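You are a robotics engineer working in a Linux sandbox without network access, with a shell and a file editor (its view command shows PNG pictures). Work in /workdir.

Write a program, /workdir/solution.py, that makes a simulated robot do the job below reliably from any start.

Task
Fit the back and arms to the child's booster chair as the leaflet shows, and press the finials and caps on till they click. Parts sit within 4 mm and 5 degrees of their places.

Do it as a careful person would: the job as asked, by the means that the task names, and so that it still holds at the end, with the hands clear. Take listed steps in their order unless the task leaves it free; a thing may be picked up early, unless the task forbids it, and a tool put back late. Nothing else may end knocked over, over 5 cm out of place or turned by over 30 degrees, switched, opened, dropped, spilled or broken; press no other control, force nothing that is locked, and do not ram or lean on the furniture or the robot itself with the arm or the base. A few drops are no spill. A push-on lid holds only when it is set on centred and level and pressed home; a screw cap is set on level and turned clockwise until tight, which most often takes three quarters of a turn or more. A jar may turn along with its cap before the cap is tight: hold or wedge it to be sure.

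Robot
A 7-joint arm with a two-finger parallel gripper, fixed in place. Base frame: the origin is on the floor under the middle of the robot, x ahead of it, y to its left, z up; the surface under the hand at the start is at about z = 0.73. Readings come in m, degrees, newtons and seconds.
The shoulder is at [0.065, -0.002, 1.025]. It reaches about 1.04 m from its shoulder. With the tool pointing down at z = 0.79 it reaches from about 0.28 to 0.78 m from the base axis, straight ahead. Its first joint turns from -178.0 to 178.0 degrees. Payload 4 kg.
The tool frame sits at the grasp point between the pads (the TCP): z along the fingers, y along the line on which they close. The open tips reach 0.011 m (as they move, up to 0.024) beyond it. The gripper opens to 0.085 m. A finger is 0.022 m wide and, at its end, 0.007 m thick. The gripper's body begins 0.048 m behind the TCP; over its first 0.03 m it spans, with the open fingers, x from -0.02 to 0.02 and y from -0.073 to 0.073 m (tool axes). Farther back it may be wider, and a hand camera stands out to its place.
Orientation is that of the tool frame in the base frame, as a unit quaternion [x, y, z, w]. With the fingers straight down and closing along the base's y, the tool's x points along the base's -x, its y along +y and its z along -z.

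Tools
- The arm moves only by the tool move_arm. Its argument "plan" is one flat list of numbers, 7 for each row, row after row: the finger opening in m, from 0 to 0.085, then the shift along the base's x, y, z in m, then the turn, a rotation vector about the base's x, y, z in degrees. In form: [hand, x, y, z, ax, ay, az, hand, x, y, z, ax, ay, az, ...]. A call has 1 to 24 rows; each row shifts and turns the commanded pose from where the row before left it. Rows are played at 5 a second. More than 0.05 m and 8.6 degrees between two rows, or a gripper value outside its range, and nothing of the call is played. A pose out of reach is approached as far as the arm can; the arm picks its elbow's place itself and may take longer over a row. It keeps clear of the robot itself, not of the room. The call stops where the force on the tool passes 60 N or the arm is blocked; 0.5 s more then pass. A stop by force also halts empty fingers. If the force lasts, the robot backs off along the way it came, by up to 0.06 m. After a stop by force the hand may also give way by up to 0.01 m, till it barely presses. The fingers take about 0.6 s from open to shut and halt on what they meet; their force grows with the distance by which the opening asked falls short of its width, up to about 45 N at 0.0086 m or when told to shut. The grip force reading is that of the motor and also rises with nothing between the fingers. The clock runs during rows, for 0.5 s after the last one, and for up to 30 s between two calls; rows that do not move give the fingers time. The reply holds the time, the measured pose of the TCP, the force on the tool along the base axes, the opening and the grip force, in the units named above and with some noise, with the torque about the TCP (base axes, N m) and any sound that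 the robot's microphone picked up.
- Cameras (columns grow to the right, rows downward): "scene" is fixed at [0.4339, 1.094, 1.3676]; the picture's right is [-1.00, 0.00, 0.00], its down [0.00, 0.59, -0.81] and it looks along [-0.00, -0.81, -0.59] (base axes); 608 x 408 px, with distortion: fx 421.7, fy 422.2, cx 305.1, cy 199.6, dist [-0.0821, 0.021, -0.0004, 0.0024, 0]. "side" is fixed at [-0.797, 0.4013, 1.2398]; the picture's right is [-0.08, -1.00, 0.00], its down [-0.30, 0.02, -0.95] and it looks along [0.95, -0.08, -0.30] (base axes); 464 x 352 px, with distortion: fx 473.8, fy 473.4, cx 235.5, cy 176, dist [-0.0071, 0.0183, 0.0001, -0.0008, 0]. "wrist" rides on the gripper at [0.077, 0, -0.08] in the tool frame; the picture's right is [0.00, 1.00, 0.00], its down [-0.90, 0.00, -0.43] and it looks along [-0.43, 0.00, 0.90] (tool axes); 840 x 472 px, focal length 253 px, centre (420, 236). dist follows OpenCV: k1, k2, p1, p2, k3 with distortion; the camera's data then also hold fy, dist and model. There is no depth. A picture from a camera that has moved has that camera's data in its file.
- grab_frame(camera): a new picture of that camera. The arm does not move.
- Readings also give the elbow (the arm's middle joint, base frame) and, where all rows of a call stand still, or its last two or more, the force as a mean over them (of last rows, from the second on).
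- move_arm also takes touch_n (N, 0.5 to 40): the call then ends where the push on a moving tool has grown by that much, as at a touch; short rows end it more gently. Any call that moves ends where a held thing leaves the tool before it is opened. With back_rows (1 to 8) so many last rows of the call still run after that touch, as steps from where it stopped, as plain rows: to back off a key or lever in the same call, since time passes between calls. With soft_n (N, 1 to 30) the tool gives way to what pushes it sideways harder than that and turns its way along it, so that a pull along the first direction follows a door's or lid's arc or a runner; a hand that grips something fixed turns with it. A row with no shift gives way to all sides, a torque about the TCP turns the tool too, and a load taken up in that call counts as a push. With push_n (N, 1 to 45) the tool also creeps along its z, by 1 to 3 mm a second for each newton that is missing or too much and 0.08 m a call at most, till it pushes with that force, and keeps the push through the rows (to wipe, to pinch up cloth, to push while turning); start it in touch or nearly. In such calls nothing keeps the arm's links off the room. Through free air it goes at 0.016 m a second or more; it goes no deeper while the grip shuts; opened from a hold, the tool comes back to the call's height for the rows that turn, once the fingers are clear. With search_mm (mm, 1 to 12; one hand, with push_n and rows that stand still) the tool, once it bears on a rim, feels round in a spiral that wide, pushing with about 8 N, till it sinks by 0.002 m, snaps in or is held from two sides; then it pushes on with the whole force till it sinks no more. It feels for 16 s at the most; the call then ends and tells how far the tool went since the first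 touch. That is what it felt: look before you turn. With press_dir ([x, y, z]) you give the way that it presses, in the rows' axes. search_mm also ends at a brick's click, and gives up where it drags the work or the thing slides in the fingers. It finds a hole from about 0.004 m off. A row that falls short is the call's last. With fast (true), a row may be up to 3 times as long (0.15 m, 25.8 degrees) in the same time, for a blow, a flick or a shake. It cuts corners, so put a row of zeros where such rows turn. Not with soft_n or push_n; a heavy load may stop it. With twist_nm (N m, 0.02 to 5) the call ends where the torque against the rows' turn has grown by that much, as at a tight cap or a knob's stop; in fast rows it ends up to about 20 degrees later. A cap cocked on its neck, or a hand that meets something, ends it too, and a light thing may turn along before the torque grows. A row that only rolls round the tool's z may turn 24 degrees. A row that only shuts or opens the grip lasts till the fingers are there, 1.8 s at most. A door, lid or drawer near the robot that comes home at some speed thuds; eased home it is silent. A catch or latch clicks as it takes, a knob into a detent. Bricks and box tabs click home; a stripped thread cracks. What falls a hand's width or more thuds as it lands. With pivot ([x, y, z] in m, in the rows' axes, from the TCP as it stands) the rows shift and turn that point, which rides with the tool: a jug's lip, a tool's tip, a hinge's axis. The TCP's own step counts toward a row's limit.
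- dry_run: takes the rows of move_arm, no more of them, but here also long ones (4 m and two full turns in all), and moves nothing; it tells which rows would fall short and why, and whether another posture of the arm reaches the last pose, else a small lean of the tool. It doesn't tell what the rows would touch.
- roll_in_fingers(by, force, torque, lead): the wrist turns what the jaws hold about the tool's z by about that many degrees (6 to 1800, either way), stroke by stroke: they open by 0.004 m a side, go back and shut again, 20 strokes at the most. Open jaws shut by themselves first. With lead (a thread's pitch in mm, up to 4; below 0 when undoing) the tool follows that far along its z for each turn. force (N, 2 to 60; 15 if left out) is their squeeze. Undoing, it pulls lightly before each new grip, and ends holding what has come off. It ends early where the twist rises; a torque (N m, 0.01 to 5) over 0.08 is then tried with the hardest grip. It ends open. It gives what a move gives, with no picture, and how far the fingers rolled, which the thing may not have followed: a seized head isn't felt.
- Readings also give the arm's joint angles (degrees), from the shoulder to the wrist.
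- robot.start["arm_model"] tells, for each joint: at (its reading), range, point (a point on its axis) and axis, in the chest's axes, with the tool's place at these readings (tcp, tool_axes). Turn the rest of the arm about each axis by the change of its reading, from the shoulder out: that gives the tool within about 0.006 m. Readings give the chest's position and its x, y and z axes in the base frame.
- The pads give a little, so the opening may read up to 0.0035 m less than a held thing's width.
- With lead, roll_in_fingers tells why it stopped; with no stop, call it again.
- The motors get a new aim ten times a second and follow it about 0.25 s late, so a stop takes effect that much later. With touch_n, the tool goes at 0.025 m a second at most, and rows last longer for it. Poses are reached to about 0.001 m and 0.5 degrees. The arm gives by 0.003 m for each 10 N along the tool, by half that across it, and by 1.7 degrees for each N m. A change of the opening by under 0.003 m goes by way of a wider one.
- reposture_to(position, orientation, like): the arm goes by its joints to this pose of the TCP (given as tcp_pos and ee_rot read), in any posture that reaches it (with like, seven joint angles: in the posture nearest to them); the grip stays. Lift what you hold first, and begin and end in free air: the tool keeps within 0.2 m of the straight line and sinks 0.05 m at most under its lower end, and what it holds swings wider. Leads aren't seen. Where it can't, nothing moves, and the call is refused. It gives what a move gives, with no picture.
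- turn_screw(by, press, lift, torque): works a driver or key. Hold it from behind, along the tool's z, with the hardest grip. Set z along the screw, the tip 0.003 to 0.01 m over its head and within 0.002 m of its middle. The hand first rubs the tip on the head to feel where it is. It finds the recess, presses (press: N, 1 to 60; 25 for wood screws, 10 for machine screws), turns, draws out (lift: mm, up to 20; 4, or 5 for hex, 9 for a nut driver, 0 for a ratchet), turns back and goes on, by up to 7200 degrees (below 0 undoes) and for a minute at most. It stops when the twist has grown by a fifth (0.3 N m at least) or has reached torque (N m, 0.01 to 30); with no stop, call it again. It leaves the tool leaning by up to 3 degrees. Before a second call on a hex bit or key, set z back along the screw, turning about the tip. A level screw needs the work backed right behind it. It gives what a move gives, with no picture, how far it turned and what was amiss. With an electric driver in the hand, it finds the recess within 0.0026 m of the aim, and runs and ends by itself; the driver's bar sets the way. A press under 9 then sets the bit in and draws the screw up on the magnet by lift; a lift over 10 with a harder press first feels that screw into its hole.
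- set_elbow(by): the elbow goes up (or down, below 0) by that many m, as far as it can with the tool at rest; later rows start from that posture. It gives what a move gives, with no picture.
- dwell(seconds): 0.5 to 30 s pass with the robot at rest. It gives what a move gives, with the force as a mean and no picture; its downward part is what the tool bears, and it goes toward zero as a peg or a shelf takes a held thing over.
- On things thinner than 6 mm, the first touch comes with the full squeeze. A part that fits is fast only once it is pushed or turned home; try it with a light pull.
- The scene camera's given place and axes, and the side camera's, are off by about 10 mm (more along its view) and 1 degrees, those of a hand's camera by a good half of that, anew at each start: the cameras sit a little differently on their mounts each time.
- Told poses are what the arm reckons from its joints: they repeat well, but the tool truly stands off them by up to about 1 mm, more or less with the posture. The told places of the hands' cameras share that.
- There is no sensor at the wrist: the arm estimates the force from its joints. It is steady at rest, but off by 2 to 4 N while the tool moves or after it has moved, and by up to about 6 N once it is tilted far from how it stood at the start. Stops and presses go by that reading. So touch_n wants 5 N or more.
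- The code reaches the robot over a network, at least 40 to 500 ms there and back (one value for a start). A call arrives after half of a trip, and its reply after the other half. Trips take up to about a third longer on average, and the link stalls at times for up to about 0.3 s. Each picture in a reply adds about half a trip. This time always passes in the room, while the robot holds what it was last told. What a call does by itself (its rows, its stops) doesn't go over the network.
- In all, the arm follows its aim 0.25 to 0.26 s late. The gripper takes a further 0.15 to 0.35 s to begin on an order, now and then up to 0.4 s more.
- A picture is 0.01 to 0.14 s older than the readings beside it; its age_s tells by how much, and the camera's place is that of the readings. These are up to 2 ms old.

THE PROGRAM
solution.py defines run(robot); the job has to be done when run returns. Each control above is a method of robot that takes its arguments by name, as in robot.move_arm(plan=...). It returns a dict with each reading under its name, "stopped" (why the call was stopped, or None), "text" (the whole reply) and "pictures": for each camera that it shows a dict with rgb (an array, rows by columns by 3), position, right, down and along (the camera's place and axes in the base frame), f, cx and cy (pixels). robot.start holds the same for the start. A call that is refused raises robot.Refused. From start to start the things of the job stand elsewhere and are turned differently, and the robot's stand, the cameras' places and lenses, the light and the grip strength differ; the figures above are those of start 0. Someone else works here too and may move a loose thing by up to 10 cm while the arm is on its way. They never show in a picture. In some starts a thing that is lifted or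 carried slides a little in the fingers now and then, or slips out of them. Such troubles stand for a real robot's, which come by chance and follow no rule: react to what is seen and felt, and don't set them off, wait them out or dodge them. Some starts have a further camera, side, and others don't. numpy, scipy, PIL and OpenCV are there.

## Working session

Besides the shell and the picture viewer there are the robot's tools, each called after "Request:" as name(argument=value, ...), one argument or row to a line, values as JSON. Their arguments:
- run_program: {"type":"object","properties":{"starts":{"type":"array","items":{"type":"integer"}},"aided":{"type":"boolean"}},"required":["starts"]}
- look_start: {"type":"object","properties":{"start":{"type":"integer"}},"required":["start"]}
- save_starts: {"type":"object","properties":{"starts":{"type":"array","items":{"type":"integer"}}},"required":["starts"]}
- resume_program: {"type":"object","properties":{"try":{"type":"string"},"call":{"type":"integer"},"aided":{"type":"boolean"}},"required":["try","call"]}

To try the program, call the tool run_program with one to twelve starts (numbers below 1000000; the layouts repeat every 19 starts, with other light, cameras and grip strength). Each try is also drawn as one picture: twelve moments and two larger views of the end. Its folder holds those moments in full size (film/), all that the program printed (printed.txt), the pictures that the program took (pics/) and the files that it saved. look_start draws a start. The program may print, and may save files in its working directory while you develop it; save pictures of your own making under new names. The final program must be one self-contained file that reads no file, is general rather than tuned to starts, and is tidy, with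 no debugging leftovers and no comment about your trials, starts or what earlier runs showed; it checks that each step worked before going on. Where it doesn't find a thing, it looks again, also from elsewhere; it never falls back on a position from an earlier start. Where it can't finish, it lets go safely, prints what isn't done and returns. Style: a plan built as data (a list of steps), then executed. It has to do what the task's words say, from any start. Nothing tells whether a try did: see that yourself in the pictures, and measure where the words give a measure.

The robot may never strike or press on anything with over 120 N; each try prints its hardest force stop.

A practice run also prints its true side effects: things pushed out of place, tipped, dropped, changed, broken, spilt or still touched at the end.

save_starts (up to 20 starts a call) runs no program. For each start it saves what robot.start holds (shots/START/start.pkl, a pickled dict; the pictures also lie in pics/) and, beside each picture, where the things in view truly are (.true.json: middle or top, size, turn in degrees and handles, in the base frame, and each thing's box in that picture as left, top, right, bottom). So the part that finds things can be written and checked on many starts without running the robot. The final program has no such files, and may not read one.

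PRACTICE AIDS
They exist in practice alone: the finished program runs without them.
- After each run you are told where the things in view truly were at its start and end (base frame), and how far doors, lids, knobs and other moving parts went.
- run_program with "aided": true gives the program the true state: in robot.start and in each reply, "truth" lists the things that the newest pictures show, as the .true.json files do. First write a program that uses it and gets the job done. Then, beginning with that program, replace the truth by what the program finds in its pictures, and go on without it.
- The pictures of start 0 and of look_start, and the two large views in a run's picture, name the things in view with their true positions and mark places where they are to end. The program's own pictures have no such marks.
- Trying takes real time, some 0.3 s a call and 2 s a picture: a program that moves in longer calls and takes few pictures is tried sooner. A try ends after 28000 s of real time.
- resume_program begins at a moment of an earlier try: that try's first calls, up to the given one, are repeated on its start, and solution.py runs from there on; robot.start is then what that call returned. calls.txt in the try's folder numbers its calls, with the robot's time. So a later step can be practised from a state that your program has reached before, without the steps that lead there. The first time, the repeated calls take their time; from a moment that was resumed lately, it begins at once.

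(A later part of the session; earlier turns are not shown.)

```bash
cd /workdir; cat src/e_arm.py src/f_world.py
```

```text
# --------------------------------------------------------------------------- the arm

class Kinematics:
    """The arm as shoulder, elbow and wrist, with the elbow straight up."""

    def __init__(self, start):
        model = start["arm_model"]
        points = np.array(model["point"]) + start["chest position"]
        self.shoulder = at_height(points[0], points[1][2])
        self.upper = norm(points[3] - points[1])
        self.fore = norm(points[5] - points[3])
        self.tool = norm(np.array(model["tcp"]) + start["chest position"] - points[5])

    def outward(self, p):
        return bearing(p - self.shoulder)

    def polar(self, pose):
        """A tool pose as bearing and radius from the shoulder, height, yaw from that bearing, pitch and roll."""
        yaw, roll, pitch = Rotation.from_matrix(pose.R @ DOWN).as_euler("ZXY", degrees=True)
        out = self.outward(pose.p)
        return np.array([out, apart(pose.p, self.shoulder), pose.p[2], wrap(yaw - out), -pitch, -roll])

    def pose(self, polar):
        out, radius, z, yaw, pitch, roll = np.array(polar, float).T
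        place = at_height(self.shoulder, 0) + radius[..., None] * heading(out)
        return Pose(place, hand(out + yaw, pitch, roll)).raised(z)

    def wrist(self, pose):
        return pose.p - self.tool * pose.R[..., 2] - self.shoulder

    def joints(self, pose):
        z, w, a, b = pose.R[..., 2], self.wrist(pose), self.upper, self.fore
        bend = np.arccos(np.clip((dot(w, w) - a * a - b * b) / (2 * a * b), -1, 1))
        lift = np.arctan2(norm(w[..., :2]), w[..., 2]) - np.arctan2(b * np.sin(bend), a + b * np.cos(bend))
        out, left, slope = heading(bearing(w)), heading(bearing(w) + 90), (lift + bend)[..., None]
        along, under = np.sin(slope) * out + np.cos(slope) * UP, np.cos(slope) * out - np.sin(slope) * UP
        swivel = np.arctan2(-dot(z, left), dot(z, under))
        hinge = np.cos(swivel)[..., None] * left + np.sin(swivel)[..., None] * under
        spin = np.arctan2(dot(pose.R[..., 0], hinge), -dot(pose.R[..., 1], hinge))
        tilt = np.arccos(np.clip(dot(z, along), -1, 1))
        return np.array([bearing(w), *np.degrees([lift, 0 * lift, bend, swivel, tilt, spin])])

    def slack(self, pose):
        """How far the pose is from the nearest limit: 1 or more is easy, under 0 is not to be tried."""
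        q, spare = self.joints(pose), self.upper + self.fore - 0.008 - norm(self.wrist(pose))
        return np.min([spare / 0.03, (138 - q[3]) / 10, (q[5] - 12) / 12, (112 - q[5]) / 8,
                       (100 - abs(q[4])) / 30, (174 - abs(q[6])) / 15], axis=0)


class Arm:
    """Straight moves of the tool, with the commanded pose (aim) kept in step with the robot's."""

    def __init__(self, robot):
        self.robot, self.kin, self.reply = robot, Kinematics(robot.start), robot.start
        self.aim, self.opening, self.clicks, self.laden = self.pose, min(self.gap, 0.085), 0, False

    @property
    def pose(self):
        return Pose(self.reply["tcp_pos"], Rotation.from_quat(self.reply["ee_rot"]).as_matrix())

    @property
    def force(self):
        return np.array(self.reply.get("mean force", self.reply["force"]), float)

    @property
    def gap(self):
        return self.reply["finger_gap"]

    def play(self, rows, **options):
        """Plays rows of (shift, turn); gives why it stopped early, or None."""
        for i in range(0, len(rows), 24):
            plan = [float(v) for row in rows[i:i + 24] for v in (self.opening, *row)]
            self.reply = self.robot.move_arm(plan=plan, **options)
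            self.clicks += any(line.startswith("heard") and ("snap" in line or "click" in line) for line in self.reply["text"].splitlines())
            stop = self.reply["stopped"] or next((key for key in self.reply if key.startswith("out of reach")), None)
            if stop:
                self.aim = self.pose
            if self.laden and self.gap < 0.003:
                raise Slipped("the part slipped out of the fingers")
            if stop:
                return stop
        return None

    def rows_through(self, poses, step, swing):
        rows = []
        for pose in poses:
            shift, rotation = pose.p - self.aim.p, turn_between(self.aim.R, pose.R)
            count = int(max(1, np.ceil(norm(shift) / step), np.ceil(norm(rotation) / swing)))
            rows += [np.r_[shift, rotation] / count] * count
            self.aim = pose
        return rows

    def move(self, *poses, step=0.049):
        stop = self.play(self.rows_through(poses, step, 8.5))
        if stop:
            raise Trouble(f"a move ended early ({stop})")

    def feel(self, *poses, newtons=8.0, step=0.004):
        """Moves slowly through the poses; True if it touched something on the way."""
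        return self.play(self.rows_through(poses, step, 2.0), touch_n=newtons) is not None

    def grip(self, opening):
        self.opening, self.laden = float(opening), False
        self.play([np.zeros(6)])

    def picture(self, camera="wrist"):
        return self.robot.grab_frame(camera=camera)["pictures"][camera]

    def raise_elbow(self):
        """Brings the elbow back up if it has wandered to one side."""
        left = heading(bearing(self.kin.wrist(self.pose)) + 90)
        if abs((self.reply["elbow"] - self.kin.shoulder) @ left) > 0.08:
            self.reply = self.robot.set_elbow(by=0.15)
            self.aim = self.pose

    def face(self, outward):
        """Draws the hand in, swings it to that side and only there unwinds the joints."""
        now = self.kin.polar(self.aim)
        self.move(self.kin.pose([now[0], 0.33, 1.07, *now[3:]]))
        self.raise_elbow()
        self.move(*self.kin.pose([[now[0] + a, 0.33, 1.07, *now[3:]] for a in np.linspace(0, wrap(outward - now[0]), 6)]))
        pose = self.kin.pose([outward, 0.33, 1.07, 0, 0, 0])
        self.reply = self.robot.reposture_to(position=pose.p.tolist(), like=self.kin.joints(pose).tolist(),
                                             orientation=Rotation.from_matrix(pose.R).as_quat().tolist())
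        self.aim = self.pose if self.reply["stopped"] else pose


# --------------------------------------------------------------------------- what is where

SLIDE = np.array([0.006, 0.006, 0, 0, 0, 3.0])
SETTLED = np.array([0.004, 0.004, 0.0007, 0.15, 0.15, 2.0])
LEANING = np.array([0.0003, 0.0003, 0.0005, 1.0, 1.0, 0])


class Thing:
    """A part; one that sits in or on a host moves with it."""

    def __init__(self, kind, pose, host=None):
        self.kind, self.fitted = kind, False
        self.put(pose, host)

    def put(self, pose, host=None):
        self.host, self.place = host, host.pose.inverse() * pose if host else pose

    @property
    def pose(self):
        return self.host.pose * self.place if self.host else self.place

    @property
    def balls(self):
        return self.pose.carry(self.kind.balls)

    def bounds(self, margin=0.0):
        balls = self.balls
        return (balls[:, :3] - balls[:, 3:]).min(0) - margin, (balls[:, :3] + balls[:, 3:]).max(0) + margin

    def distance(self, points):
        return self.kind.distance(self.pose.local(points))


class Assembly:
    """The seat with the parts fitted to it, as one shape in the seat's axes."""

    def __init__(self, parts):
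        self.members, self.found = [(SEAT, Pose())] + [(part.kind, part.place) for part in parts], None

    def edges(self, eye):
        if self.found is None:
            found = []
            for kind, place in self.members:
                points, normals, tints = kind.edges(place.local(eye))
                others = [at.carry(other.balls) for other, at in self.members[1:] if at is not place] + [np.zeros((0, 4))]
                keep = ~behind(np.vstack(others), eye, place(points)) & ((kind is SEAT) | (place(points)[:, 2] > 0.002))
                found.append((place(points)[keep], normals[keep] @ place.R.T, tints[keep]))
            self.found = [np.vstack(column) for column in zip(*found)]
        return self.found


def disc(radius):
    return cv2.getStructuringElement(cv2.MORPH_ELLIPSE, (2 * radius + 1,) * 2)


class Ground:
    """The table: its edges, the low clutter on it, and what stands in the way beyond the work."""

    def __init__(self, views, things, shoulder):
        seat = things[0].pose.p
        self.chart = chart = Chart(views, seat, 0.7, 0.004)
        stack, middle = chart.stack(TABLE), chart.layer(TABLE + 0.01)
        known = np.min([t.distance(chart.points(TABLE + 0.005)) for t in things], axis=0)
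        pale, offset = np.where(stack.mean(-1) > -0.9, stack @ PALE, np.inf).min(0), chart.xy - seat[:2]
        seen = np.isfinite(pale)
        pale = np.clip(pale - np.median(pale[seen & (norm(offset) < 0.25)]), 0, 0.3) * (known > 0.02)

        def border(angle, cells):
            """The sharpest end of the wood across this direction, as (sharpness, angle, distance)."""
            bins = np.clip(offset[cells] @ heading(angle)[:2] / chart.cell + 0.5, 0, 170).astype(int)
            profile = np.bincount(bins, pale[cells], 171) / (np.bincount(bins, minlength=171) + 5)
            step = np.correlate(profile, np.array([-1, -1, -1, -3, -3, -3, 3, 3, 3, 1, 1, 1]) / 12)[20:]
            return step.max(), angle, (step.argmax() + 25.5) * chart.cell

        near = seen & (norm(offset) < 0.5)
        _, facing, depth = max(border(bearing(shoulder - seat) + a, near) for a in np.arange(-50, 50, 1.0))
        inland, walled = depth - offset @ heading(facing)[:2], np.full(pale.shape, 1.0)
        strip = seen & (inland > 0.01) & (inland < 0.4)
        for side in (-90, 90):
            _, angle, length = border(facing + side, strip)
            within = length - offset @ heading(angle)[:2]
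            if (pale[strip & (within < -0.01)] > 0.1).mean() > 0.85:
                walled = np.minimum(walled, within)
        on_table, shade = (inland > 0.01) & (walled > 0.01) & (known > 0.012), middle.mean(-1)
        dark = shade - cv2.medianBlur(np.uint8(np.clip(100 * shade + 128, 0, 255)), 75) / 100 + 1.28 < -0.3
        clutter = self.patches(on_table & dark & (abs(middle @ RED - 0.17) < 0.12) & (pale < 0.29), 2, 0.012) & (known > 0.022)
        foreign = self.patches(on_table & seen & (pale > 0.17) & (shade > -0.5) & (inland > 0.1) & ~clutter, 6, 0.008)
        out = chart.xy - shoulder[:2]
        radius, sector, begins = norm(out), (bearing(out) + 180).astype(int), np.full(361, np.inf)
        np.minimum.at(begins, sector[foreign], radius[foreign])
        self.clutter, self.wall = self.signed(clutter), np.minimum(walled, self.signed(radius >= begins[sector])).astype(np.float32)
        self.edge = np.minimum(inland, self.wall).astype(np.float32)

    def patches(self, cells, spur, area):
        """The large patches that these cells form, with gaps filled in and specks and spurs left out."""
        cells, filled = cells.astype(np.uint8), np.zeros(cells.shape, np.uint8)
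        for operation, radius in ((cv2.MORPH_OPEN, 1), (cv2.MORPH_CLOSE, 7), (cv2.MORPH_OPEN, spur)):
            cells = cv2.morphologyEx(cells, operation, disc(radius))
        for contour in cv2.findContours(cells, cv2.RETR_EXTERNAL, cv2.CHAIN_APPROX_SIMPLE)[0]:
            if cv2.contourArea(contour) * self.chart.cell ** 2 > area:
                cv2.fillPoly(filled, [contour], 1)
        return filled > 0

    def signed(self, cells):
        """Distance to these cells, below zero within them."""
        outside, inside = (cv2.distanceTransform(m.astype(np.uint8), cv2.DIST_L2, 5) for m in (~cells, cells))
        return (np.minimum(outside, 250) - inside - np.sign(outside - inside) / 2) * np.float32(self.chart.cell)

    def distance(self, points):
        wall, clutter = (self.chart.read(grid, points) for grid in (self.wall, self.clutter))
        height = points[..., 2] - TABLE
        return np.min([wall + 0.012, height, np.hypot(np.maximum(clutter, 0), np.maximum(height - 0.02, 0))], axis=0)

    def inland(self, points):
        """How far these places are from the table's edge and from clutter."""
        return np.minimum(self.chart.read(self.edge, points), self.chart.read(self.clutter, points))


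class World:
    def __init__(self):
        self.things, self.mount = [], np.zeros(6)
        self.seat = self.rack = self.ground = None

    def all(self, kind):
        return [t for t in self.things if t.kind is kind]

    def guests(self, host):
        return [t for t in self.things if t.host is host]

    def spare(self, kind=None):
        """The parts that are still to be fitted."""
        return [t for t in self.things if t.kind.grips and not t.fitted and kind in (None, t.kind)]

    def standing_at(self, pose):
        return next((t for t in self.things if t.kind.grips and norm(t.pose.p - pose.p) < 0.008), None)

    @contextmanager
    def imagining(self, things):
        self.things += things
        try:
            yield
        finally:
            self.things = [t for t in self.things if t not in things]

    def gaps(self, balls, gaps, ignoring):
        points = balls[..., :3]
        for thing in self.things:
            if thing not in ignoring:
                low, high = thing.bounds(0.09)
                near = ((points > low) & (points < high)).all(-1)
                gaps[near] = np.minimum(gaps[near], thing.distance(points[near]))
        return np.minimum((gaps - balls[..., 3]).min(-1), 0.04)

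    def clearance(self, balls, ignoring=()):
        """The least gap between the balls (last axis but one) and anything else."""
        return self.gaps(balls, self.ground.distance(balls[..., :3]), ignoring)

    def room(self, balls, ignoring=()):
        """The same for balls that lie on the table, with its edge counted in."""
        return self.gaps(balls, self.ground.inland(balls[..., :3]), ignoring)

    def floor(self, points):
        """The height of the table, the rack or the seat under these places."""
        heights = np.full(points.shape[:-1], TABLE)
        for thing, slab in ((self.rack, RACK.solids[0]), (self.seat, PLANK), (self.seat, CUSHION)):
            over = (abs(thing.pose.local(points) - slab.middle)[..., :2] < slab.half[:2] + 0.002).all(-1)
            heights[over] = thing.pose.p[2] + slab.middle[2] + slab.half[2] + 0.001
        return heights

    def hiders(self, *ignoring):
        return np.vstack([t.balls for t in self.things if t not in ignoring] + [np.zeros((0, 4))])

    def fit(self, thing, views, doubt=SLIDE, reach=0.006, guess=None, shade=0.0):
        guess = guess or thing.pose
        sunk = thing.kind in PEGS and thing.host is not None
        return Fit(thing.kind, guess, views, doubt * np.r_[np.ones(5), not thing.kind.round], reach,
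                   self.hiders(thing, thing.host), guess.p[2] + 0.002 if sunk else 0.0, shade=shade)

    def fit_chair(self, view, *ignoring):
        parts = [t for t in self.things if t.fitted and t not in ignoring]
        return Fit(Assembly(parts), self.seat.pose, [view], SETTLED, 0.005, self.hiders(self.seat, *parts))

    def find_seat(self, chart):
        fits = []
        for _, cushion in chart.search(*SEAT.rests[0][:2], SEAT_TOP, most=2):
            for quarter in range(4):
                guess = cushion.nudged([0, 0, 0, 0, 0, 90 * quarter]).nudged([0, 0.018, 0, 0, 0, 0])
                fits.append(Fit(SEAT, guess, chart.views, 2 * SLIDE, 0.012, mount=None if self.mount.any() else self.mount))
                for view in chart.views:
                    view.pose = view.told.nudged(self.mount)
        best = max(fits, key=lambda fit: fit.support, default=None)
        if best is None or best.support < 0.5:
            return False
        if self.seat is None:
            self.seat = Thing(SEAT, best.pose)
            self.things.append(self.seat)
        self.seat.put(best.pose)
        return True

    def calibrate(self, views):
        """Puts the wrist camera's place right, so that all views agree on the seat."""
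        for reach in (0.015, 0.005):
            fit = Fit(SEAT, self.seat.pose, views, 2 * SLIDE, reach, mount=self.mount)
            self.mount = fit.mount
            self.seat.put(fit.pose)
        return fit.support > 0.6

    def find_rack(self, chart):
        """Finds the rack by the pegs that still stand in it."""
        if self.rack is None:
            self.rack = Thing(RACK, Pose())
            self.things += [self.rack] + [Thing(kind, place, self.rack) for kind, place in RACK_HOLES]
        before = self.rack.pose
        signs = rack_signs([self.standing_at(before * place) for _, place in RACK_HOLES])
        for _, guess in chart.search(signs, 360, RACK_TOP, self.seat.distance(chart.points(RACK_TOP)) > 0.03, 3):
            self.rack.put(guess)
            if self.fit_rack(chart.views, 0.008) > 0.4 and self.fit_rack(chart.views, 0.004) > 0.5:
                return True
        self.rack.put(before)
        return False

    def fit_rack(self, views, reach):
        pegs = self.guests(self.rack)
        fits = [self.fit(peg, views, reach=reach) for peg in pegs]
        weights = np.array([fit.support for fit in fits]) ** 2 + 1e-6
        known, seen = (np.array([complex(*item.pose.p[:2]) for item in items]) for items in (pegs, fits))
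        a, b = np.average(known, weights=weights), np.average(seen, weights=weights)
        angle = np.angle(np.sum(weights * (seen - b) * np.conj(known - a)) + 1e-4, deg=True)
        pose = self.rack.pose.turned(turn([0, 0, angle]), np.array([a.real, a.imag, 0]))
        self.rack.put(pose.shifted([(b - a).real, (b - a).imag, 0]))
        return np.mean([fit.support for fit in fits])

    def settle(self, kind, guess, views):
        """Of the level shifts and turns near the guess, the one that fits the views best, as (score, pose)."""
        steps, hidden = np.arange(-14, 15, 2) * MM, self.hiders()
        x, y, yaw = (v.ravel() for v in np.meshgrid(steps, steps, (0,) if kind in KNOBS else (-3, -1.5, 0, 1.5, 3)))
        turns, middle = Pose.flat(np.column_stack([x, y, 0 * x]), yaw), Pose(guess(kind.balls[:, :3].mean(0)))
        poses = middle * turns * (middle.inverse() * guess)
        clear = np.vstack([view.rate(kind, guess, poses, hidden, 0.0) for view in views])
        scores = clear.sum(0) / (len(clear) + 20)
        return scores.max(), poses[scores.argmax()]

    def find_loose(self, kind, chart, z=TABLE):
        """The best place for one more part of this kind, lying as it should; None if there is none."""
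        places, rest = chart.points(z + 0.012), kind.rests[0]
        allowed = (np.min([t.distance(places) for t in self.things], axis=0) > 0.008) & (self.ground.inland(places) > -0.012)
        found = [self.settle(kind, guess.nudged([0, 0, 0, 0, 0, yaw]) * rest.pose, chart.views)
                 for _, guess in chart.search(rest.signs, rest.period, z, allowed, 16 if kind in KNOBS else 8)
                 for yaw in range(0, 360, rest.period or 360)]
        fits = [self.fit(Thing(kind, pose), chart.views, reach=0.003) for _, pose in sorted(found, key=lambda f: -f[0])[:3]]
        best = max(fits, key=lambda fit: fit.support, default=None)
        return best.pose if best and best.support > 0.68 else None

    def missing(self):
        kinds = [kind for kind, _ in CHAIR]
        return [kind for kind in (RAIL, ARMREST, FINIAL, CAP, *PEGS) for _ in range(kinds.count(kind) - len(self.all(kind)))]

    def take_stock(self, views):
        """Checks all that may have moved against these views, and looks for the parts that are missing."""
        chart = Chart(views, self.seat.pose.p, 0.52, 0.004)
        fit = self.fit(self.seat, views, 2 * SLIDE, 0.008)
        if fit.support > 0.6:
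            self.seat.put(fit.pose)
        elif not self.find_seat(chart):
            raise Trouble("the seat was not found")
        if self.guests(self.rack) and self.fit_rack(views, 0.004) < 0.5:
            self.find_rack(chart)
        for thing in self.spare():
            if thing.host is None:
                fit = self.fit(thing, views, reach=0.004)
                if fit.support > 0.6:
                    thing.put(fit.pose)
                elif fit.count > 30:
                    self.things.remove(thing)
        for kind in self.missing():
            pose = kind not in PEGS and self.find_loose(kind, chart)
            if pose:
                self.things.append(Thing(kind, pose))
```

```bash
cd /workdir; cat src/g_plan.py
```

```text
# --------------------------------------------------------------------------- choosing grasps and ways

TIP_GAP = 0.0015
DETOURS = np.array([(reach * np.sin(a), reach * np.cos(a), rise) for rise in (0, 0.025, 0.06, 0.1, 0.15, 0.2, 0.26)
                    for reach, count in ((0, 1), (0.05, 8), (0.12, 8), (0.22, 8)) for a in np.arange(count) * np.pi / 4])[1:]


# A way to move a thing: where it lands, and the tool in its axes before and after the fingers shut.
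Choice = namedtuple("Choice", "cost thing target grasp hold grip", defaults=[None] * 5)
NO_WAY = Choice(np.inf)


def cheapest(choices):
    return min(choices, key=lambda choice: choice.cost, default=NO_WAY)


class Planner:
    def __init__(self, world, kin):
        self.world, self.kin = world, kin

    def strain(self, poses, rise):
        """How awkward these tool poses are for the arm, also when raised; infinite if out of reach."""
        slack = np.minimum(self.kin.slack(poses), self.kin.slack(poses.raised(rise)))
        strain = 3 * (1 - np.minimum(slack, 1)) ** 2 + (self.kin.joints(poses)[6] / 130) ** 2 + 9 * (1 + poses.R[..., 2, 2])
        return np.where(slack > 0, strain, np.inf)

    def cost(self, poses, opening, rise, ignoring=(), wanted=True):
        """The strain, and how tight it is for the open hand on its way down to these poses."""
        cost, body = np.where(wanted, self.strain(poses, rise), np.inf), hand_balls(opening)
        body, fine = body[body[:, 2] < fingertip(opening) - 0.01], np.isfinite(cost)
        if fine.any():
            gaps = np.min([self.world.clearance(poses[fine].raised(dz).carry(body), ignoring) for dz in (0, 0.02, 0.04, 0.065)], 0)
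            cost[fine] += np.where(gaps > 0.002, (np.maximum(0.01 - gaps, 0) / 0.003) ** 2, np.inf)
        return cost

    def over_floor(self, poses, grip):
        """These tool poses, lifted till the fingertips clear what is under them."""
        tips = [[x, y, fingertip(grip.width), 0] for x in (-0.011, 0.011) for y in np.array([-0.5, 0.5]) * (grip.opening + 0.01)]
        tips = poses.carry(np.array(tips))[..., :3]
        lift = np.maximum((self.world.floor(tips) + TIP_GAP - tips[..., 2]).max(-1), 0)
        return poses.shifted(lift[..., None] * (UP - poses.R[..., 2, 1:2] * poses.R[..., 1]))

    def picks(self, thing, rough=False):
        """The ways to take the thing as it lies: for each grip, their costs and the tool in the thing's axes."""
        picks = []
        for grip in thing.kind.grips:
            if rough or not grip.rough:
                aimed = thing.pose * thing.kind.spins[None] * grip.grasps[:, None]
                poses, slope = self.over_floor(aimed, grip), abs(aimed.R[..., 2, :])
                bite = slope @ [0.011, -grip.width / 2, fingertip(grip.width) - grip.depth] - (poses.p - aimed.p)[..., 2]
                costs = self.cost(poses, grip.opening, 0.05, wanted=(bite > 0.002) & (slope[..., 1] < 0.27))
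                costs += grip.costs[:, None] + 40 * slope[..., 1] ** 2
                ways = np.nonzero(costs.min(1) < np.inf)[0]
                best = ways, costs[ways].argmin(1)
                grasps = thing.pose.inverse() * poses[best]
                holds = thing.kind.spins[best[1]] * grip.holds[ways]
                holds = holds.shifted((poses.p - aimed.p)[best] @ thing.pose.R)
                picks += [(grip, costs[best], grasps, holds)] * bool(len(ways))
        return picks

    def choose(self, thing, picks, target, rise):
        """The best of the picks for setting the thing down at the target."""
        choices, spins = [], thing.kind.spins
        foot = target(np.vstack([thing.kind.balls[:4, :3] + 0.029 * UP, 0.009 * heading(np.arange(0, 360, 45))]))
        hiders = self.world.hiders(thing, self.world.seat) + [0, 0, 0, 0.002]
        for grip, costs, grasps, holds in picks:
            poses = target * spins[None] * holds[:, None]
            lifted = self.over_floor(poses, grip)
            level = (abs(poses.R[..., 2, 1]) < 0.27) & (norm(lifted.p - poses.p) < 0.006)
            costs = costs[:, None] + self.cost(lifted, grip.opening, rise, [thing], level) + 40 * poses.R[..., 2, 1] ** 2
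            for at in zip(*np.nonzero(costs < costs.min() + 8)):
                costs[at] += 8 * behind(hiders, poses[at](CAMERA), foot).mean()
            way, spin = np.unravel_index(costs.argmin(), costs.shape)
            choices.append(Choice(costs.min(), thing, target * spins[spin], grasps[way], holds[way], grip))
        return cheapest(choices)

    def direct(self, thing, target):
        """The best way to bring the thing straight to its place on the chair."""
        return self.choose(thing, self.picks(thing), target, thing.kind.stages[0])

    def free_spots(self, thing, rest):
        """Poses with room round them at which the thing may lie, the handiest first."""
        yaws = (0,) if thing.kind.round and rest.pose.lean < 1 else range(0, 360, 30)
        side, radius, yaw = (v.ravel() for v in np.meshgrid(np.arange(-60, 61, 3), np.arange(0.38, 0.69, 0.025), yaws))
        side = side + self.kin.outward(self.world.seat.pose.p)
        middle = rest.pose(thing.kind.balls[:, :3].mean(0)) * [1, 1, 0]
        spots = Pose.flat(at_height(self.kin.shoulder, TABLE) + radius[:, None] * heading(side), side + yaw)
        poses = spots * rest.pose.shifted(-middle)
        room = self.world.room(poses.carry(thing.kind.balls), [thing])
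        costs = apart(spots.p, thing.balls[:, :3].mean(0)) / 0.1 + (0.04 - room) / 0.005 + abs(radius - 0.55) / 0.1
        order = [i for i in np.argsort(costs) if room[i] > 0.012]
        while order:
            yield poses[order[0]]
            order = [i for i in order if apart(spots.p[i], spots.p[order[0]]) > 0.05 or yaw[i] != yaw[order[0]]]

    def parking(self, thing, picks, target):
        """The best way to set the thing down on the table so that it can go on from there to the target."""
        choices, before = [], (thing.pose, thing.host)
        for rest in thing.kind.rests[:bool(picks)]:
            for _, spot in zip(range(60), self.free_spots(thing, rest)):
                choice = self.choose(thing, picks, spot, 0.03)
                if choice.cost < np.inf:
                    thing.put(spot)
                    onward = self.direct(thing, target).cost
                    thing.put(*before)
                    choices.append(choice._replace(cost=choice.cost + min(onward, 40) + len(choices) / 4))
                    if len(choices) > 4 * cheapest(choices).cost - 8:
                        break
        return cheapest(choices)

    def pulling(self, thing, length):
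        """The best way to hook the thing and draw it this far toward the robot, or as far as there is room."""
        world, choices, inward = self.world, [], unit((self.kin.shoulder - thing.pose.p) * [1, 1, 0])
        others = [t for t in world.things if t is thing or (thing.kind is SEAT and t.host is None and t.kind.grips)]
        for hook in thing.kind.hooks:
            tool = thing.pose * hook
            outline = np.pad(thing.pose(thing.kind.solids[0].rim) * [1, 1, 0] + (TABLE + 0.008) * UP, ((0, 0), (0, 1)))
            for swerve in (0, 8, -8, 16, -16):
                way = -heading(bearing(tool.R[:, 0]) + swerve)
                if way @ inward > 0.6:
                    shifts = np.outer(np.arange(0, length / (way @ inward) + 0.005, 0.005), way)
                    costs = self.cost(Pose.flat(shifts, 0 * shifts[:, 0]) * tool, HOOK_OPENING, 0.05, [thing])
                    outlines = outline + np.pad(shifts, ((0, 0), (0, 1)))[:, None]
                    room = world.gaps(outlines, np.ones(outlines.shape[:2]), others)
                    overhang = -world.ground.chart.read(world.ground.edge, outlines).min(1)
                    wanted = min(room[0], 0.006 if thing.kind is SEAT else 0.035)
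                    free = np.cumprod(np.isfinite(costs) & (room >= wanted) & (overhang < 0.01)).sum()
                    if free > 2:
                        cost = costs[:free].max() + (swerve / 12) ** 2 + (len(shifts) - free) + 4 * (hook.p[2] < -0.01)
                        choices.append(Choice(cost, thing, thing.pose.shifted(shifts[free - 1]), hook))
        return cheapest(choices)

    def too_far(self):
        """How much nearer the seat has to be for the arm to reach all its places."""
        seat = self.world.seat.pose
        for length in np.arange(0, 0.25, 0.005):
            nearer = seat.shifted(-length * heading(self.kin.outward(seat.p)))
            tools = [(nearer * place * kind.spins[None] * kind.grips[0].holds[:, None], kind.stages[0]) for kind, place in CHAIR]
            if all(self.kin.slack(poses.raised(rise))[(poses.R[..., 2, 2] < -0.93)].max() > 0.15 for poses, rise in tools):
                return length
        return 0.0


class Route:
    """The quickest clear way for the hand (body, as balls) from start to goal, by up to two detour points.

    Its legs are straight in polar poses; rows are shorter where it is tight."""

    def __init__(self, world, kin, start, goal, body, ignoring=()):
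        self.world, self.kin, self.body, self.ignoring = world, kin, body, ignoring
        self.ends = gather([start, goal])
        self.gaps, self.least = world.clearance(self.ends.carry(body), ignoring), min(0.0, *kin.slack(self.ends)) - 0.01
        first, last = kin.polar(start), kin.polar(goal)
        for self.margin in (0.016, 0.007):
            for stops in self.ways(first, last):
                legs = [self.leg(a, b) for a, b in zip(stops, stops[1:])]
                if all(legs):
                    self.rows = [pose for leg in legs for pose in leg + leg[-1:]][:-1]
                    return
        raise Trouble("there is no clear way")

    def ways(self, first, last):
        """The stops of ways that look clear at a few places, the quickest first."""
        yield [first, last]
        a, b = self.detours(first), self.detours(last)
        out, home = (self.length(end, vias) + 1.5 * (np.arange(len(vias)) > 0) for end, vias in ((first, a), (last, b)))
        order = np.argsort(out[:, None] + self.length(a[:, None], b[None]) + home, axis=None)
        for batch in range(0, min(len(order), 6000), 150):
            pairs = np.column_stack(np.unravel_index(order[batch:batch + 150], (len(a), len(b))))
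            for i, j in pairs[self.looks_clear(a[pairs[:, 0]], b[pairs[:, 1]])]:
                yield [first] + [a[i]] * bool(i) + [b[j]] * bool(j) + [last]

    def detours(self, end):
        """One end of the way and the points round it; the hand leans outward where it has to for reach."""
        kin, vias = self.kin, end + np.pad(DETOURS * [np.degrees(1 / end[1]), 1, 1], ((0, 0), (0, 3)))
        for _ in range(4):
            vias[norm(kin.wrist(kin.pose(vias))) > kin.upper + kin.fore - 0.015, 4:] += 7 * heading(end[3])[:2]
        return np.vstack([end, vias[self.looks_clear(np.tile(end, (len(vias), 1)), vias)]])

    def looks_clear(self, a, b):
        left = np.arange(len(a))
        for share in (0.5, 0.2, 0.8, 1.0, 0.35, 0.65, 0.1, 0.9):
            if len(left):
                left = left[self.room(a[left] + share * (b[left] - a[left])) >= 0]
        return left

    def room(self, polars):
        """The clearance at these poses; below zero where it is less than is wanted there."""
        poses = self.kin.pose(polars)
        wanted = np.minimum(self.margin, (self.gaps - 0.002 + 0.15 * norm(poses.p[:, None] - self.ends.p)).min(1))
        clear = self.world.clearance(poses.carry(self.body), self.ignoring)
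        return np.where((clear >= wanted) & (self.kin.slack(poses) > self.least), np.maximum(clear, 0), -1)

    @staticmethod
    def length(a, b):
        """How many rows a leg takes at full speed."""
        d, radius = b - a, (a[..., 1] + b[..., 1]) / 2
        shift = np.hypot(np.radians(d[..., 0]) * radius, norm(d[..., 1:3]))
        return np.maximum(shift / 0.046, np.hypot(d[..., 0] + d[..., 3], norm(d[..., 4:])) / 8.0)

    def leg(self, a, b):
        rows = self.length(a, b)
        shares = np.linspace(0, 1, int(5 * rows) + 2)
        clear = self.room(a + np.outer(shares, b - a))
        if clear.min() < 0:
            return None
        pace = np.cumsum(np.r_[0, np.maximum(1, 0.025 / np.maximum(clear[1:], 0.006))]) * shares[1] * rows
        shares = np.interp(np.linspace(0, pace[-1], int(pace[-1]) + 2)[1:], pace, shares)
        return list(self.kin.pose(a + np.outer(shares, b - a)))
```

```bash
cd /workdir; cat src/h_job.py
```

```text
# --------------------------------------------------------------------------- the work

# Where the pads meet a part, and how far it may be off along and about the tool's axes there.
PADS = np.array([0, 0, 0.017])
PEG_PLAY = np.array([0.001, 0.001, 0.0004, 1.2, 2.5, 1.0])
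BAR_PLAY = np.array([0.0003, 0.0007, 0.0004, 0.5, 1.5, 0.7])
KNOB_PLAY = np.array([0.0007, 0.001, 0.001, 0, 0, 0])
FOOT_PLAY = np.array([0, 0, 0, 0, 2.0, 0])
SWINGS = (2.5, 5, 8, 11, 14, 17, 21, 25, 30)

# How high a peg is over its place when its foot bears on the rim of the hole.
ON_RIM = 0.0185

# Places to look from, as polar poses with the bearing counted from the seat's.
OVERVIEW = [(-20, 0.41, 1.08, 0, 15, 0), (-17, 0.55, 1.08, 0, 30, 0), (20, 0.55, 1.08, 0, 30, 0), (22, 0.41, 1.08, 0, 15, 0)]
LOOKOUTS = [OVERVIEW + [(0, 0.6, 1.05, -70, 0, 0)],
            [(side, 0.45, 1.03, 0, 0, 0) for side in (50, 25, 0, -20, -38)],
            [(side, 0.7, 1.06, 0, 25, 0) for side in (-22, -8, 8, 24, 40)]]

# Where to try next after a miss: offsets toward the camera and across (m).
PECKS = np.array([(0, 0), (0, 0), (1.5, 0), (-1.5, 0), (0, 1.5), (0, -1.5), (3, 0), (-3, 0),
                  (2, 2), (-2, -2), (2, -2), (-2, 2)]) * MM


class Fitter:
    def __init__(self, robot):
        self.robot, self.arm, self.world = robot, Arm(robot), World()
        self.kin, self.planner = self.arm.kin, Planner(self.world, self.arm.kin)
        self.hold = None

    @property
    def held(self):
        return next(iter(self.world.guests(self.arm)), None)

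    def look(self):
        """A picture from the hand; the next move starts from where the hand truly is."""
        self.arm.aim = self.arm.pose
        return View(self.arm.picture(), self.world.mount, self.arm.pose, self.arm.gap)

    def travel(self, goal, opening=None):
        arm, held = self.arm, self.held
        arm.raise_elbow()
        opening = arm.opening if opening is None else opening
        body = [hand_balls(arm.gap), held.place.carry(held.kind.balls) if held else hand_balls(opening)]
        rows = Route(self.world, self.kin, arm.aim, goal, np.vstack(body), [held]).rows
        arm.opening = opening
        arm.move(*rows)

    # ---- finding things

    def survey(self):
        """Finds the seat, the table round it and all the parts."""
        arm, world, kin = self.arm, self.world, self.kin
        views = [View(picture, *((world.mount, arm.pose, arm.gap) if name == "wrist" else ()))
                 for name, picture in self.robot.start["pictures"].items()]
        found = []
        for view in views:
            chart = Chart([view], kin.shoulder, 0.95, 0.008)
            found += chart.search(*SEAT.rests[0][:2], SEAT_TOP, abs(apart(chart.xy, kin.shoulder) - 0.65) < 0.3, 1)
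        seat = max(found, key=lambda f: f[0])[1].p
        out, radius = kin.outward(seat), min(apart(seat, kin.shoulder) - 0.03, 0.61)
        arm.face(out)
        views = []
        arm.opening = 0.0
        for side, *polar in OVERVIEW + [(0, radius, 1.01, -70, 0, 0)]:
            arm.move(kin.pose([out + side, *polar]))
            views.append(self.look())
        if not (world.find_seat(Chart(views[1:3], seat, 0.2, 0.005)) and world.calibrate(views)):
            raise Trouble("the seat was not found")
        if not world.find_rack(Chart(views, world.seat.pose.p, 0.52, 0.004)):
            raise Trouble("the rack was not found")
        world.ground = Ground(views, world.things, kin.shoulder)
        self.travel(kin.pose([out, radius + 0.03, 0.91, 60, 0, 0]), 0.085)
        views.append(self.look())
        world.calibrate(views)
        world.take_stock(views)
        world.ground = Ground(views, world.things, kin.shoulder)
        if world.missing():
            self.search(LOOKOUTS[1:])

    def views_from(self, poses):
        """Pictures from those of the poses that the hand can get to."""
        views = []
        for pose in poses:
            if self.kin.slack(pose) > 0 and self.world.clearance(pose.carry(hand_balls(0.0))) > 0.02:
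                self.travel(pose, 0.0)
                views.append(self.look())
        return views

    def search(self, lookouts=LOOKOUTS):
        """Looks over the table again, from more places for as long as a part is missing."""
        for polars in lookouts:
            out = self.kin.outward(self.world.seat.pose.p)
            views = self.views_from(self.kin.pose(np.add(polars, [out, 0, 0, 0, 0, 0])))
            if views:
                self.world.take_stock(views)
            if not self.world.missing():
                return

    def check_seat(self, view):
        """Puts the seat's place right; gives its pose as this view has it."""
        seat = self.world.seat
        fit = self.world.fit_chair(view)
        if fit.support < 0.4:
            raise Trouble("the seat is not where it was")
        seat.put(Pose.flat(at_height(fit.pose.p, SEAT_TOP), fit.pose.yaw))
        return fit.pose

    # ---- taking and setting down

    def approach(self, thing, grasp, opening):
        """Brings the open hand over the thing, looks where it is now and comes down to the grasp."""
        arm, world = self.arm, self.world
        tool = thing.pose * grasp
        over = max(thing.bounds()[1][2], SEAT_TOP + 0.012) + 0.012 + fingertip(opening) - tool.p[2]
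        self.travel(tool.raised(over), opening)
        view = self.look()
        if thing.host is world.rack:
            world.fit_rack([view], 0.004)
        fit = world.fit(thing, [view], LEANING if thing.host else SLIDE)
        if fit.support < (0.15 if thing.host else 0.4):
            raise Trouble(f"the {thing.kind.name} is not where it was")
        thing.put(fit.pose, thing.host)
        tool = fit.pose * grasp
        if arm.feel(tool.raised(over - 0.004), tool, step=0.005) and arm.pose.p[2] > tool.p[2] + 0.003:
            raise Trouble(f"the hand met something on its way to the {thing.kind.name}")

    def take(self, choice):
        arm, thing = self.arm, choice.thing
        self.approach(thing, choice.grasp, choice.grip.opening)
        arm.grip(0.0)
        if abs(arm.gap - choice.grip.width) > 0.0035:
            raise Trouble(f"the {thing.kind.name} is not between the fingers")
        aimed = thing.pose * choice.grasp
        off = np.r_[arm.pose.local(aimed.p), turn_between(arm.pose.R, aimed.R) @ arm.pose.R] * [1, 0, 1, 0, 1, 0]
        thing.put(arm.pose.nudged(off) * choice.hold.inverse(), arm)
        self.hold, arm.laden = thing.place, True
        arm.move(arm.aim.raised(0.04), step=0.014)

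    def let_go(self, host=None):
        arm, held = self.arm, self.held
        held.put(held.pose, host)
        arm.grip(arm.gap + 0.018)
        arm.move(arm.aim.raised(max(held.bounds()[1][2] + 0.008 + fingertip(arm.opening) - arm.aim.p[2], 0.03)), step=0.02)

    def set_down(self, choice):
        """Sets the held part down on the table."""
        tool = choice.target * self.held.place.inverse()
        self.travel(tool.raised(0.03))
        self.arm.feel(tool.raised(-0.003))
        thing = self.held
        self.let_go()
        thing.put(choice.target)

    def pull(self, choice):
        """Draws a thing over the table with two fingers hooked behind it."""
        arm, thing = self.arm, choice.thing
        shift = choice.target.p - thing.pose.p
        self.approach(thing, choice.grasp, HOOK_OPENING)
        start, slack = arm.aim, 0.008 * unit(shift)
        hooked = start.shifted(slack - 0.006 * UP * (choice.grasp.p[2] > 0))
        arm.feel(hooked, hooked.shifted(shift), newtons=35.0, step=0.005)
        thing.put(thing.pose.shifted((arm.pose.p - hooked.p) * [1, 1, 0]))
        arm.feel(Pose(at_height(arm.aim.p - slack, start.p[2] + 0.006), start.R), newtons=30.0)
        arm.play(arm.rows_through([arm.aim.raised(0.045)], 0.02, 8.5))
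        self.search()

    def rearrange(self, thing, target, ghosts=()):
        """Moves a part to where it is handier for its way to the target, and clear of the ghosts."""
        picks = self.planner.picks(thing, rough=True)
        with self.world.imagining(list(ghosts)):
            choice = self.planner.parking(thing, picks, target)
        if choice.cost < np.inf:
            self.take(choice)
            self.set_down(choice)
        elif (choice := self.planner.pulling(thing, 0.1)).cost < np.inf:
            self.pull(choice)
        elif apart(thing.pose.p, self.kin.shoulder) < apart(self.world.seat.pose.p, self.kin.shoulder) or not self.draw_seat(0.06):
            raise Trouble(f"there is no way to take the {thing.kind.name}")

    def draw_seat(self, length):
        """Pulls the seat nearer by up to this length, after clearing its way; False if there is no room for that."""
        world, seat = self.world, self.world.seat
        for _ in range(8):
            choice = self.planner.pulling(seat, length)
            if choice.cost == np.inf:
                return False
            ghosts = [Thing(SEAT, Pose(p, seat.pose.R)) for p in np.linspace(seat.pose.p, choice.target.p, 3)[1:]]
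            ghosts += [Thing(kind, choice.target * place) for kind, place in CHAIR if kind not in KNOBS]
            for thing in world.spare():
                gaps = [(host.distance(thing.balls[:, :3]) - thing.balls[:, 3]).min() for host in (seat, *ghosts[:2])]
                if thing.host is None and min(gaps[1:]) < min(gaps[0] - 0.002, 0.015):
                    self.rearrange(thing, choice.target * next(place for kind, place in CHAIR if kind is thing.kind), ghosts)
                    break
            else:
                self.pull(choice)
                return True
        raise Trouble("the way of the seat does not come clear")

    def draw_seat_near(self):
        for _ in range(4):
            length = self.planner.too_far()
            if not length or not self.draw_seat(length + 0.015):
                return

    def lay_out(self):
        """Moves the parts that the hand could not get at once the chair has grown beside them."""
        world, seat = self.world, self.world.seat
        for _ in range(10):
            for thing in [t for t in world.spare() if t.host is None]:
                first = [kind for kind, _ in CHAIR].index(thing.kind)
                ghosts = [Thing(kind, seat.pose * place) for kind, place in CHAIR[:first + thing.kind.round + 1]
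                          if kind is not thing.kind]
                with world.imagining(ghosts):
                    handy = any(costs.min() < 9 for _, costs, *_ in self.planner.picks(thing, rough=True))
                if not handy:
                    self.rearrange(thing, seat.pose * CHAIR[first][1], ghosts)
                    break
            else:
                return

    # ---- fitting

    def tool_for(self, pose):
        """The tool pose that brings the held part to this pose; a round one keeps its spin and a slight lean."""
        held = self.held
        now = self.arm.aim * held.place
        if held.kind.round:
            foot = held.kind.solids[0].z[0] * UP
            R = now.R if now.lean < 1.5 else turn_onto(now.R[:, 2], pose.R[:, 2]) @ now.R
            pose = Pose(pose(foot) - R @ foot, R)
        return pose * held.place.inverse()

    def check_held(self, view, floor, widest, slides):
        """Puts right how the part sits in the fingers: it may have swung by up to widest, or slid down by one of the slides."""
        held, kind, tool = self.held, self.held.kind, self.arm.pose
        play = PEG_PLAY if kind in PEGS else KNOB_PLAY if kind in KNOBS else BAR_PLAY
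        pads, hiders, swung = tool * Pose(PADS), self.world.hiders(held), turn_between(self.hold.R, held.place.R)[1]

        def rated(slide, swing):
            guess = (tool * self.hold.turned(turn([0, swung + swing, 0]), PADS)).raised(-slide)
            fit = Fit(kind.in_hand, guess, [view], np.maximum(play, [0, 0, 0.0025 * bool(slide), 0, 0, 0]), 0.003, hiders, floor,
                      frame=pads, shade=1.0 if kind in PEGS else 0.5)
            return (fit.support - 0.35) * fit.count - 7 * bool(slide) - 3 * bool(swing) - abs(swing) / 5, fit, slide

        swings = [side * swing for swing in SWINGS for side in (1, -1) if swing <= widest and kind not in KNOBS]
        _, fit, slide = max([rated(slide, 0) for slide in (0, *slides)] + [rated(0, swing) for swing in swings], key=lambda f: f[0])
        if fit.support > 0.25:
            held.put(fit.pose, self.arm)
            self.hold = held.place if slide else self.hold
        if kind in PEGS and held.pose.p[2] > floor + 0.02:
            held.put(Fit(Outline(Foot(kind.solids[0])), held.pose, [view], FOOT_PLAY, 0.004, hiders, frame=pads).pose, self.arm)
        return fit

    def sight(self, place, widest=5, slides=()):
        """Looks at the seat and the held part; gives the part's target and how high its highest end is over it."""
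        view, held = self.look(), self.held
        target = self.check_seat(view) * place
        self.check_held(view, target.p[2] + 0.002, widest, slides)
        points = held.kind.balls[:, :3]
        return target, (held.pose(points) - target(points))[:, 2].max()

    def lower(self, place):
        """Brings the held part down into its place on the seat, lining it up stage by stage."""
        arm, held, peg = self.arm, self.held, self.held.kind in PEGS
        stages, stage, lowest, pecks = [*held.kind.stages, -0.006, -0.02], 0, len(held.kind.stages) - 1, list(PECKS)
        target, lift = self.sight(place, 8, (0.009, 0.015) if peg else (0.005,))
        while pecks:
            aside = turn([0, 0, bearing(arm.aim.R[:, 1]) + 90]) @ [*pecks[0], 0]
            over, under = (self.tool_for(target.shifted(aside).raised(height)) for height in stages[stage:stage + 2])
            touched = arm.feel(over, over, under, newtons=9.0, step=0.003) or arm.pose.p[2] > under.p[2] + 0.003
            slid = held.pose.p[2] - target.p[2] - ON_RIM
            if touched and peg and slid > 0.004:
                held.put(held.pose.raised(-slid), arm)
                self.hold, stage = held.place, lowest
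            target, lift = self.sight(place, 8 if peg and (touched or stage < lowest) else 30)
            if touched and lift < (0.012 if peg else 0.005):
                return
            if not touched and stage <= lowest and lift < stages[stage + 1] + 0.005:
                stage += 1
                continue
            stage, pecks = min(stage, lowest), pecks[1:]
            lifted = [held.pose.raised(0.003)] * peg + [target.raised(lift + 0.003), target.raised(max(stages[stage], lift + 0.003))]
            arm.feel(*map(self.tool_for, lifted), newtons=15.0)
            target, lift = self.sight(place, 8)
        raise Trouble(f"the {held.kind.name} does not go into its place")

    def press(self, thing, clicks):
        """Presses the held part home; a knob that has not clicked by then is pressed with the shut fingers."""
        arm = self.arm
        for newtons in (10.0, 18.0):
            arm.feel(arm.aim.raised(-0.006), newtons=newtons, step=0.002)
            if thing.kind not in KNOBS or arm.clicks > clicks:
                return self.let_go(self.world.seat)
        self.let_go(self.world.seat)
        top = thing.pose([0, 0, thing.kind.solids[0].z[-1]])
        tool = Pose(top - fingertip(0.0) * arm.aim.R[:, 2], arm.aim.R)
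        arm.grip(0.0)
        arm.feel(tool.raised(0.008), tool.raised(-0.02), newtons=35.0)
        arm.move(tool.raised(0.03), step=0.02)
        if arm.clicks == clicks:
            raise Trouble(f"the {thing.kind.name} did not click")

    def verify(self, thing, place):
        view = self.look()
        target = self.check_seat(view) * place
        thing.put(target, self.world.seat)
        fit = self.world.fit(thing, [view], np.array([0.002, 0.002, 0.003, 2, 2, 2]), 0.004, shade=0.5)
        thing.fitted = True
        return fit

    def fit(self, kind, place):
        """Fetches a part of this kind and fits it at its place on the seat."""
        world, seat = self.world, self.world.seat
        for _ in range(5):
            if not world.spare(kind):
                raise Trouble(f"no {kind.name} was found")
            choice = cheapest(self.planner.direct(thing, seat.pose * place) for thing in world.spare(kind))
            if choice.cost < 20:
                break
            self.rearrange(min(world.spare(kind), key=lambda thing: apart(thing.pose.p, self.kin.shoulder)), seat.pose * place)
        else:
            raise Trouble(f"there is no way to bring the {kind.name} to its place")
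        self.take(choice)
        thing = choice.thing
        self.travel(choice.target.raised(kind.stages[0]) * thing.place.inverse())
        clicks = self.arm.clicks
        self.lower(seat.pose.inverse() * choice.target)
        self.press(thing, clicks)
        self.verify(thing, place)

    def recover(self):
        """Empties and frees the hand after some trouble, and takes stock anew."""
        arm, held = self.arm, self.held
        if held and arm.gap > 0.003:
            raise Trouble("the hand is not free")
        if held:
            self.world.things.remove(held)
        arm.grip(arm.opening if arm.opening else arm.gap + 0.018)
        arm.move(arm.aim.raised(np.clip(0.85 - arm.aim.p[2], 0.0, 0.06)), step=0.02)
        self.search()


Step = namedtuple("Step", "words action arguments", defaults=[()])
PLAN = [Step("find the parts", Fitter.survey),
        Step("draw the seat within reach", Fitter.draw_seat_near),
        Step("lay the parts out within reach", Fitter.lay_out),
        *[Step(f"fit the {kind.name} at {place.p[0] / MM:.0f} mm", Fitter.fit, (kind, place)) for kind, place in CHAIR]]


def attempt(fitter, step):
    for tries_left in (2, 1, 0):
        try:
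            return step.action(fitter, *step.arguments)
        except Trouble as trouble:
            print(f"Trying to {step.words}: {trouble}.")
            if not tries_left:
                raise
            fitter.recover()


def run(robot):
    fitter = Fitter(robot)
    for step in PLAN:
        attempt(fitter, step)
```

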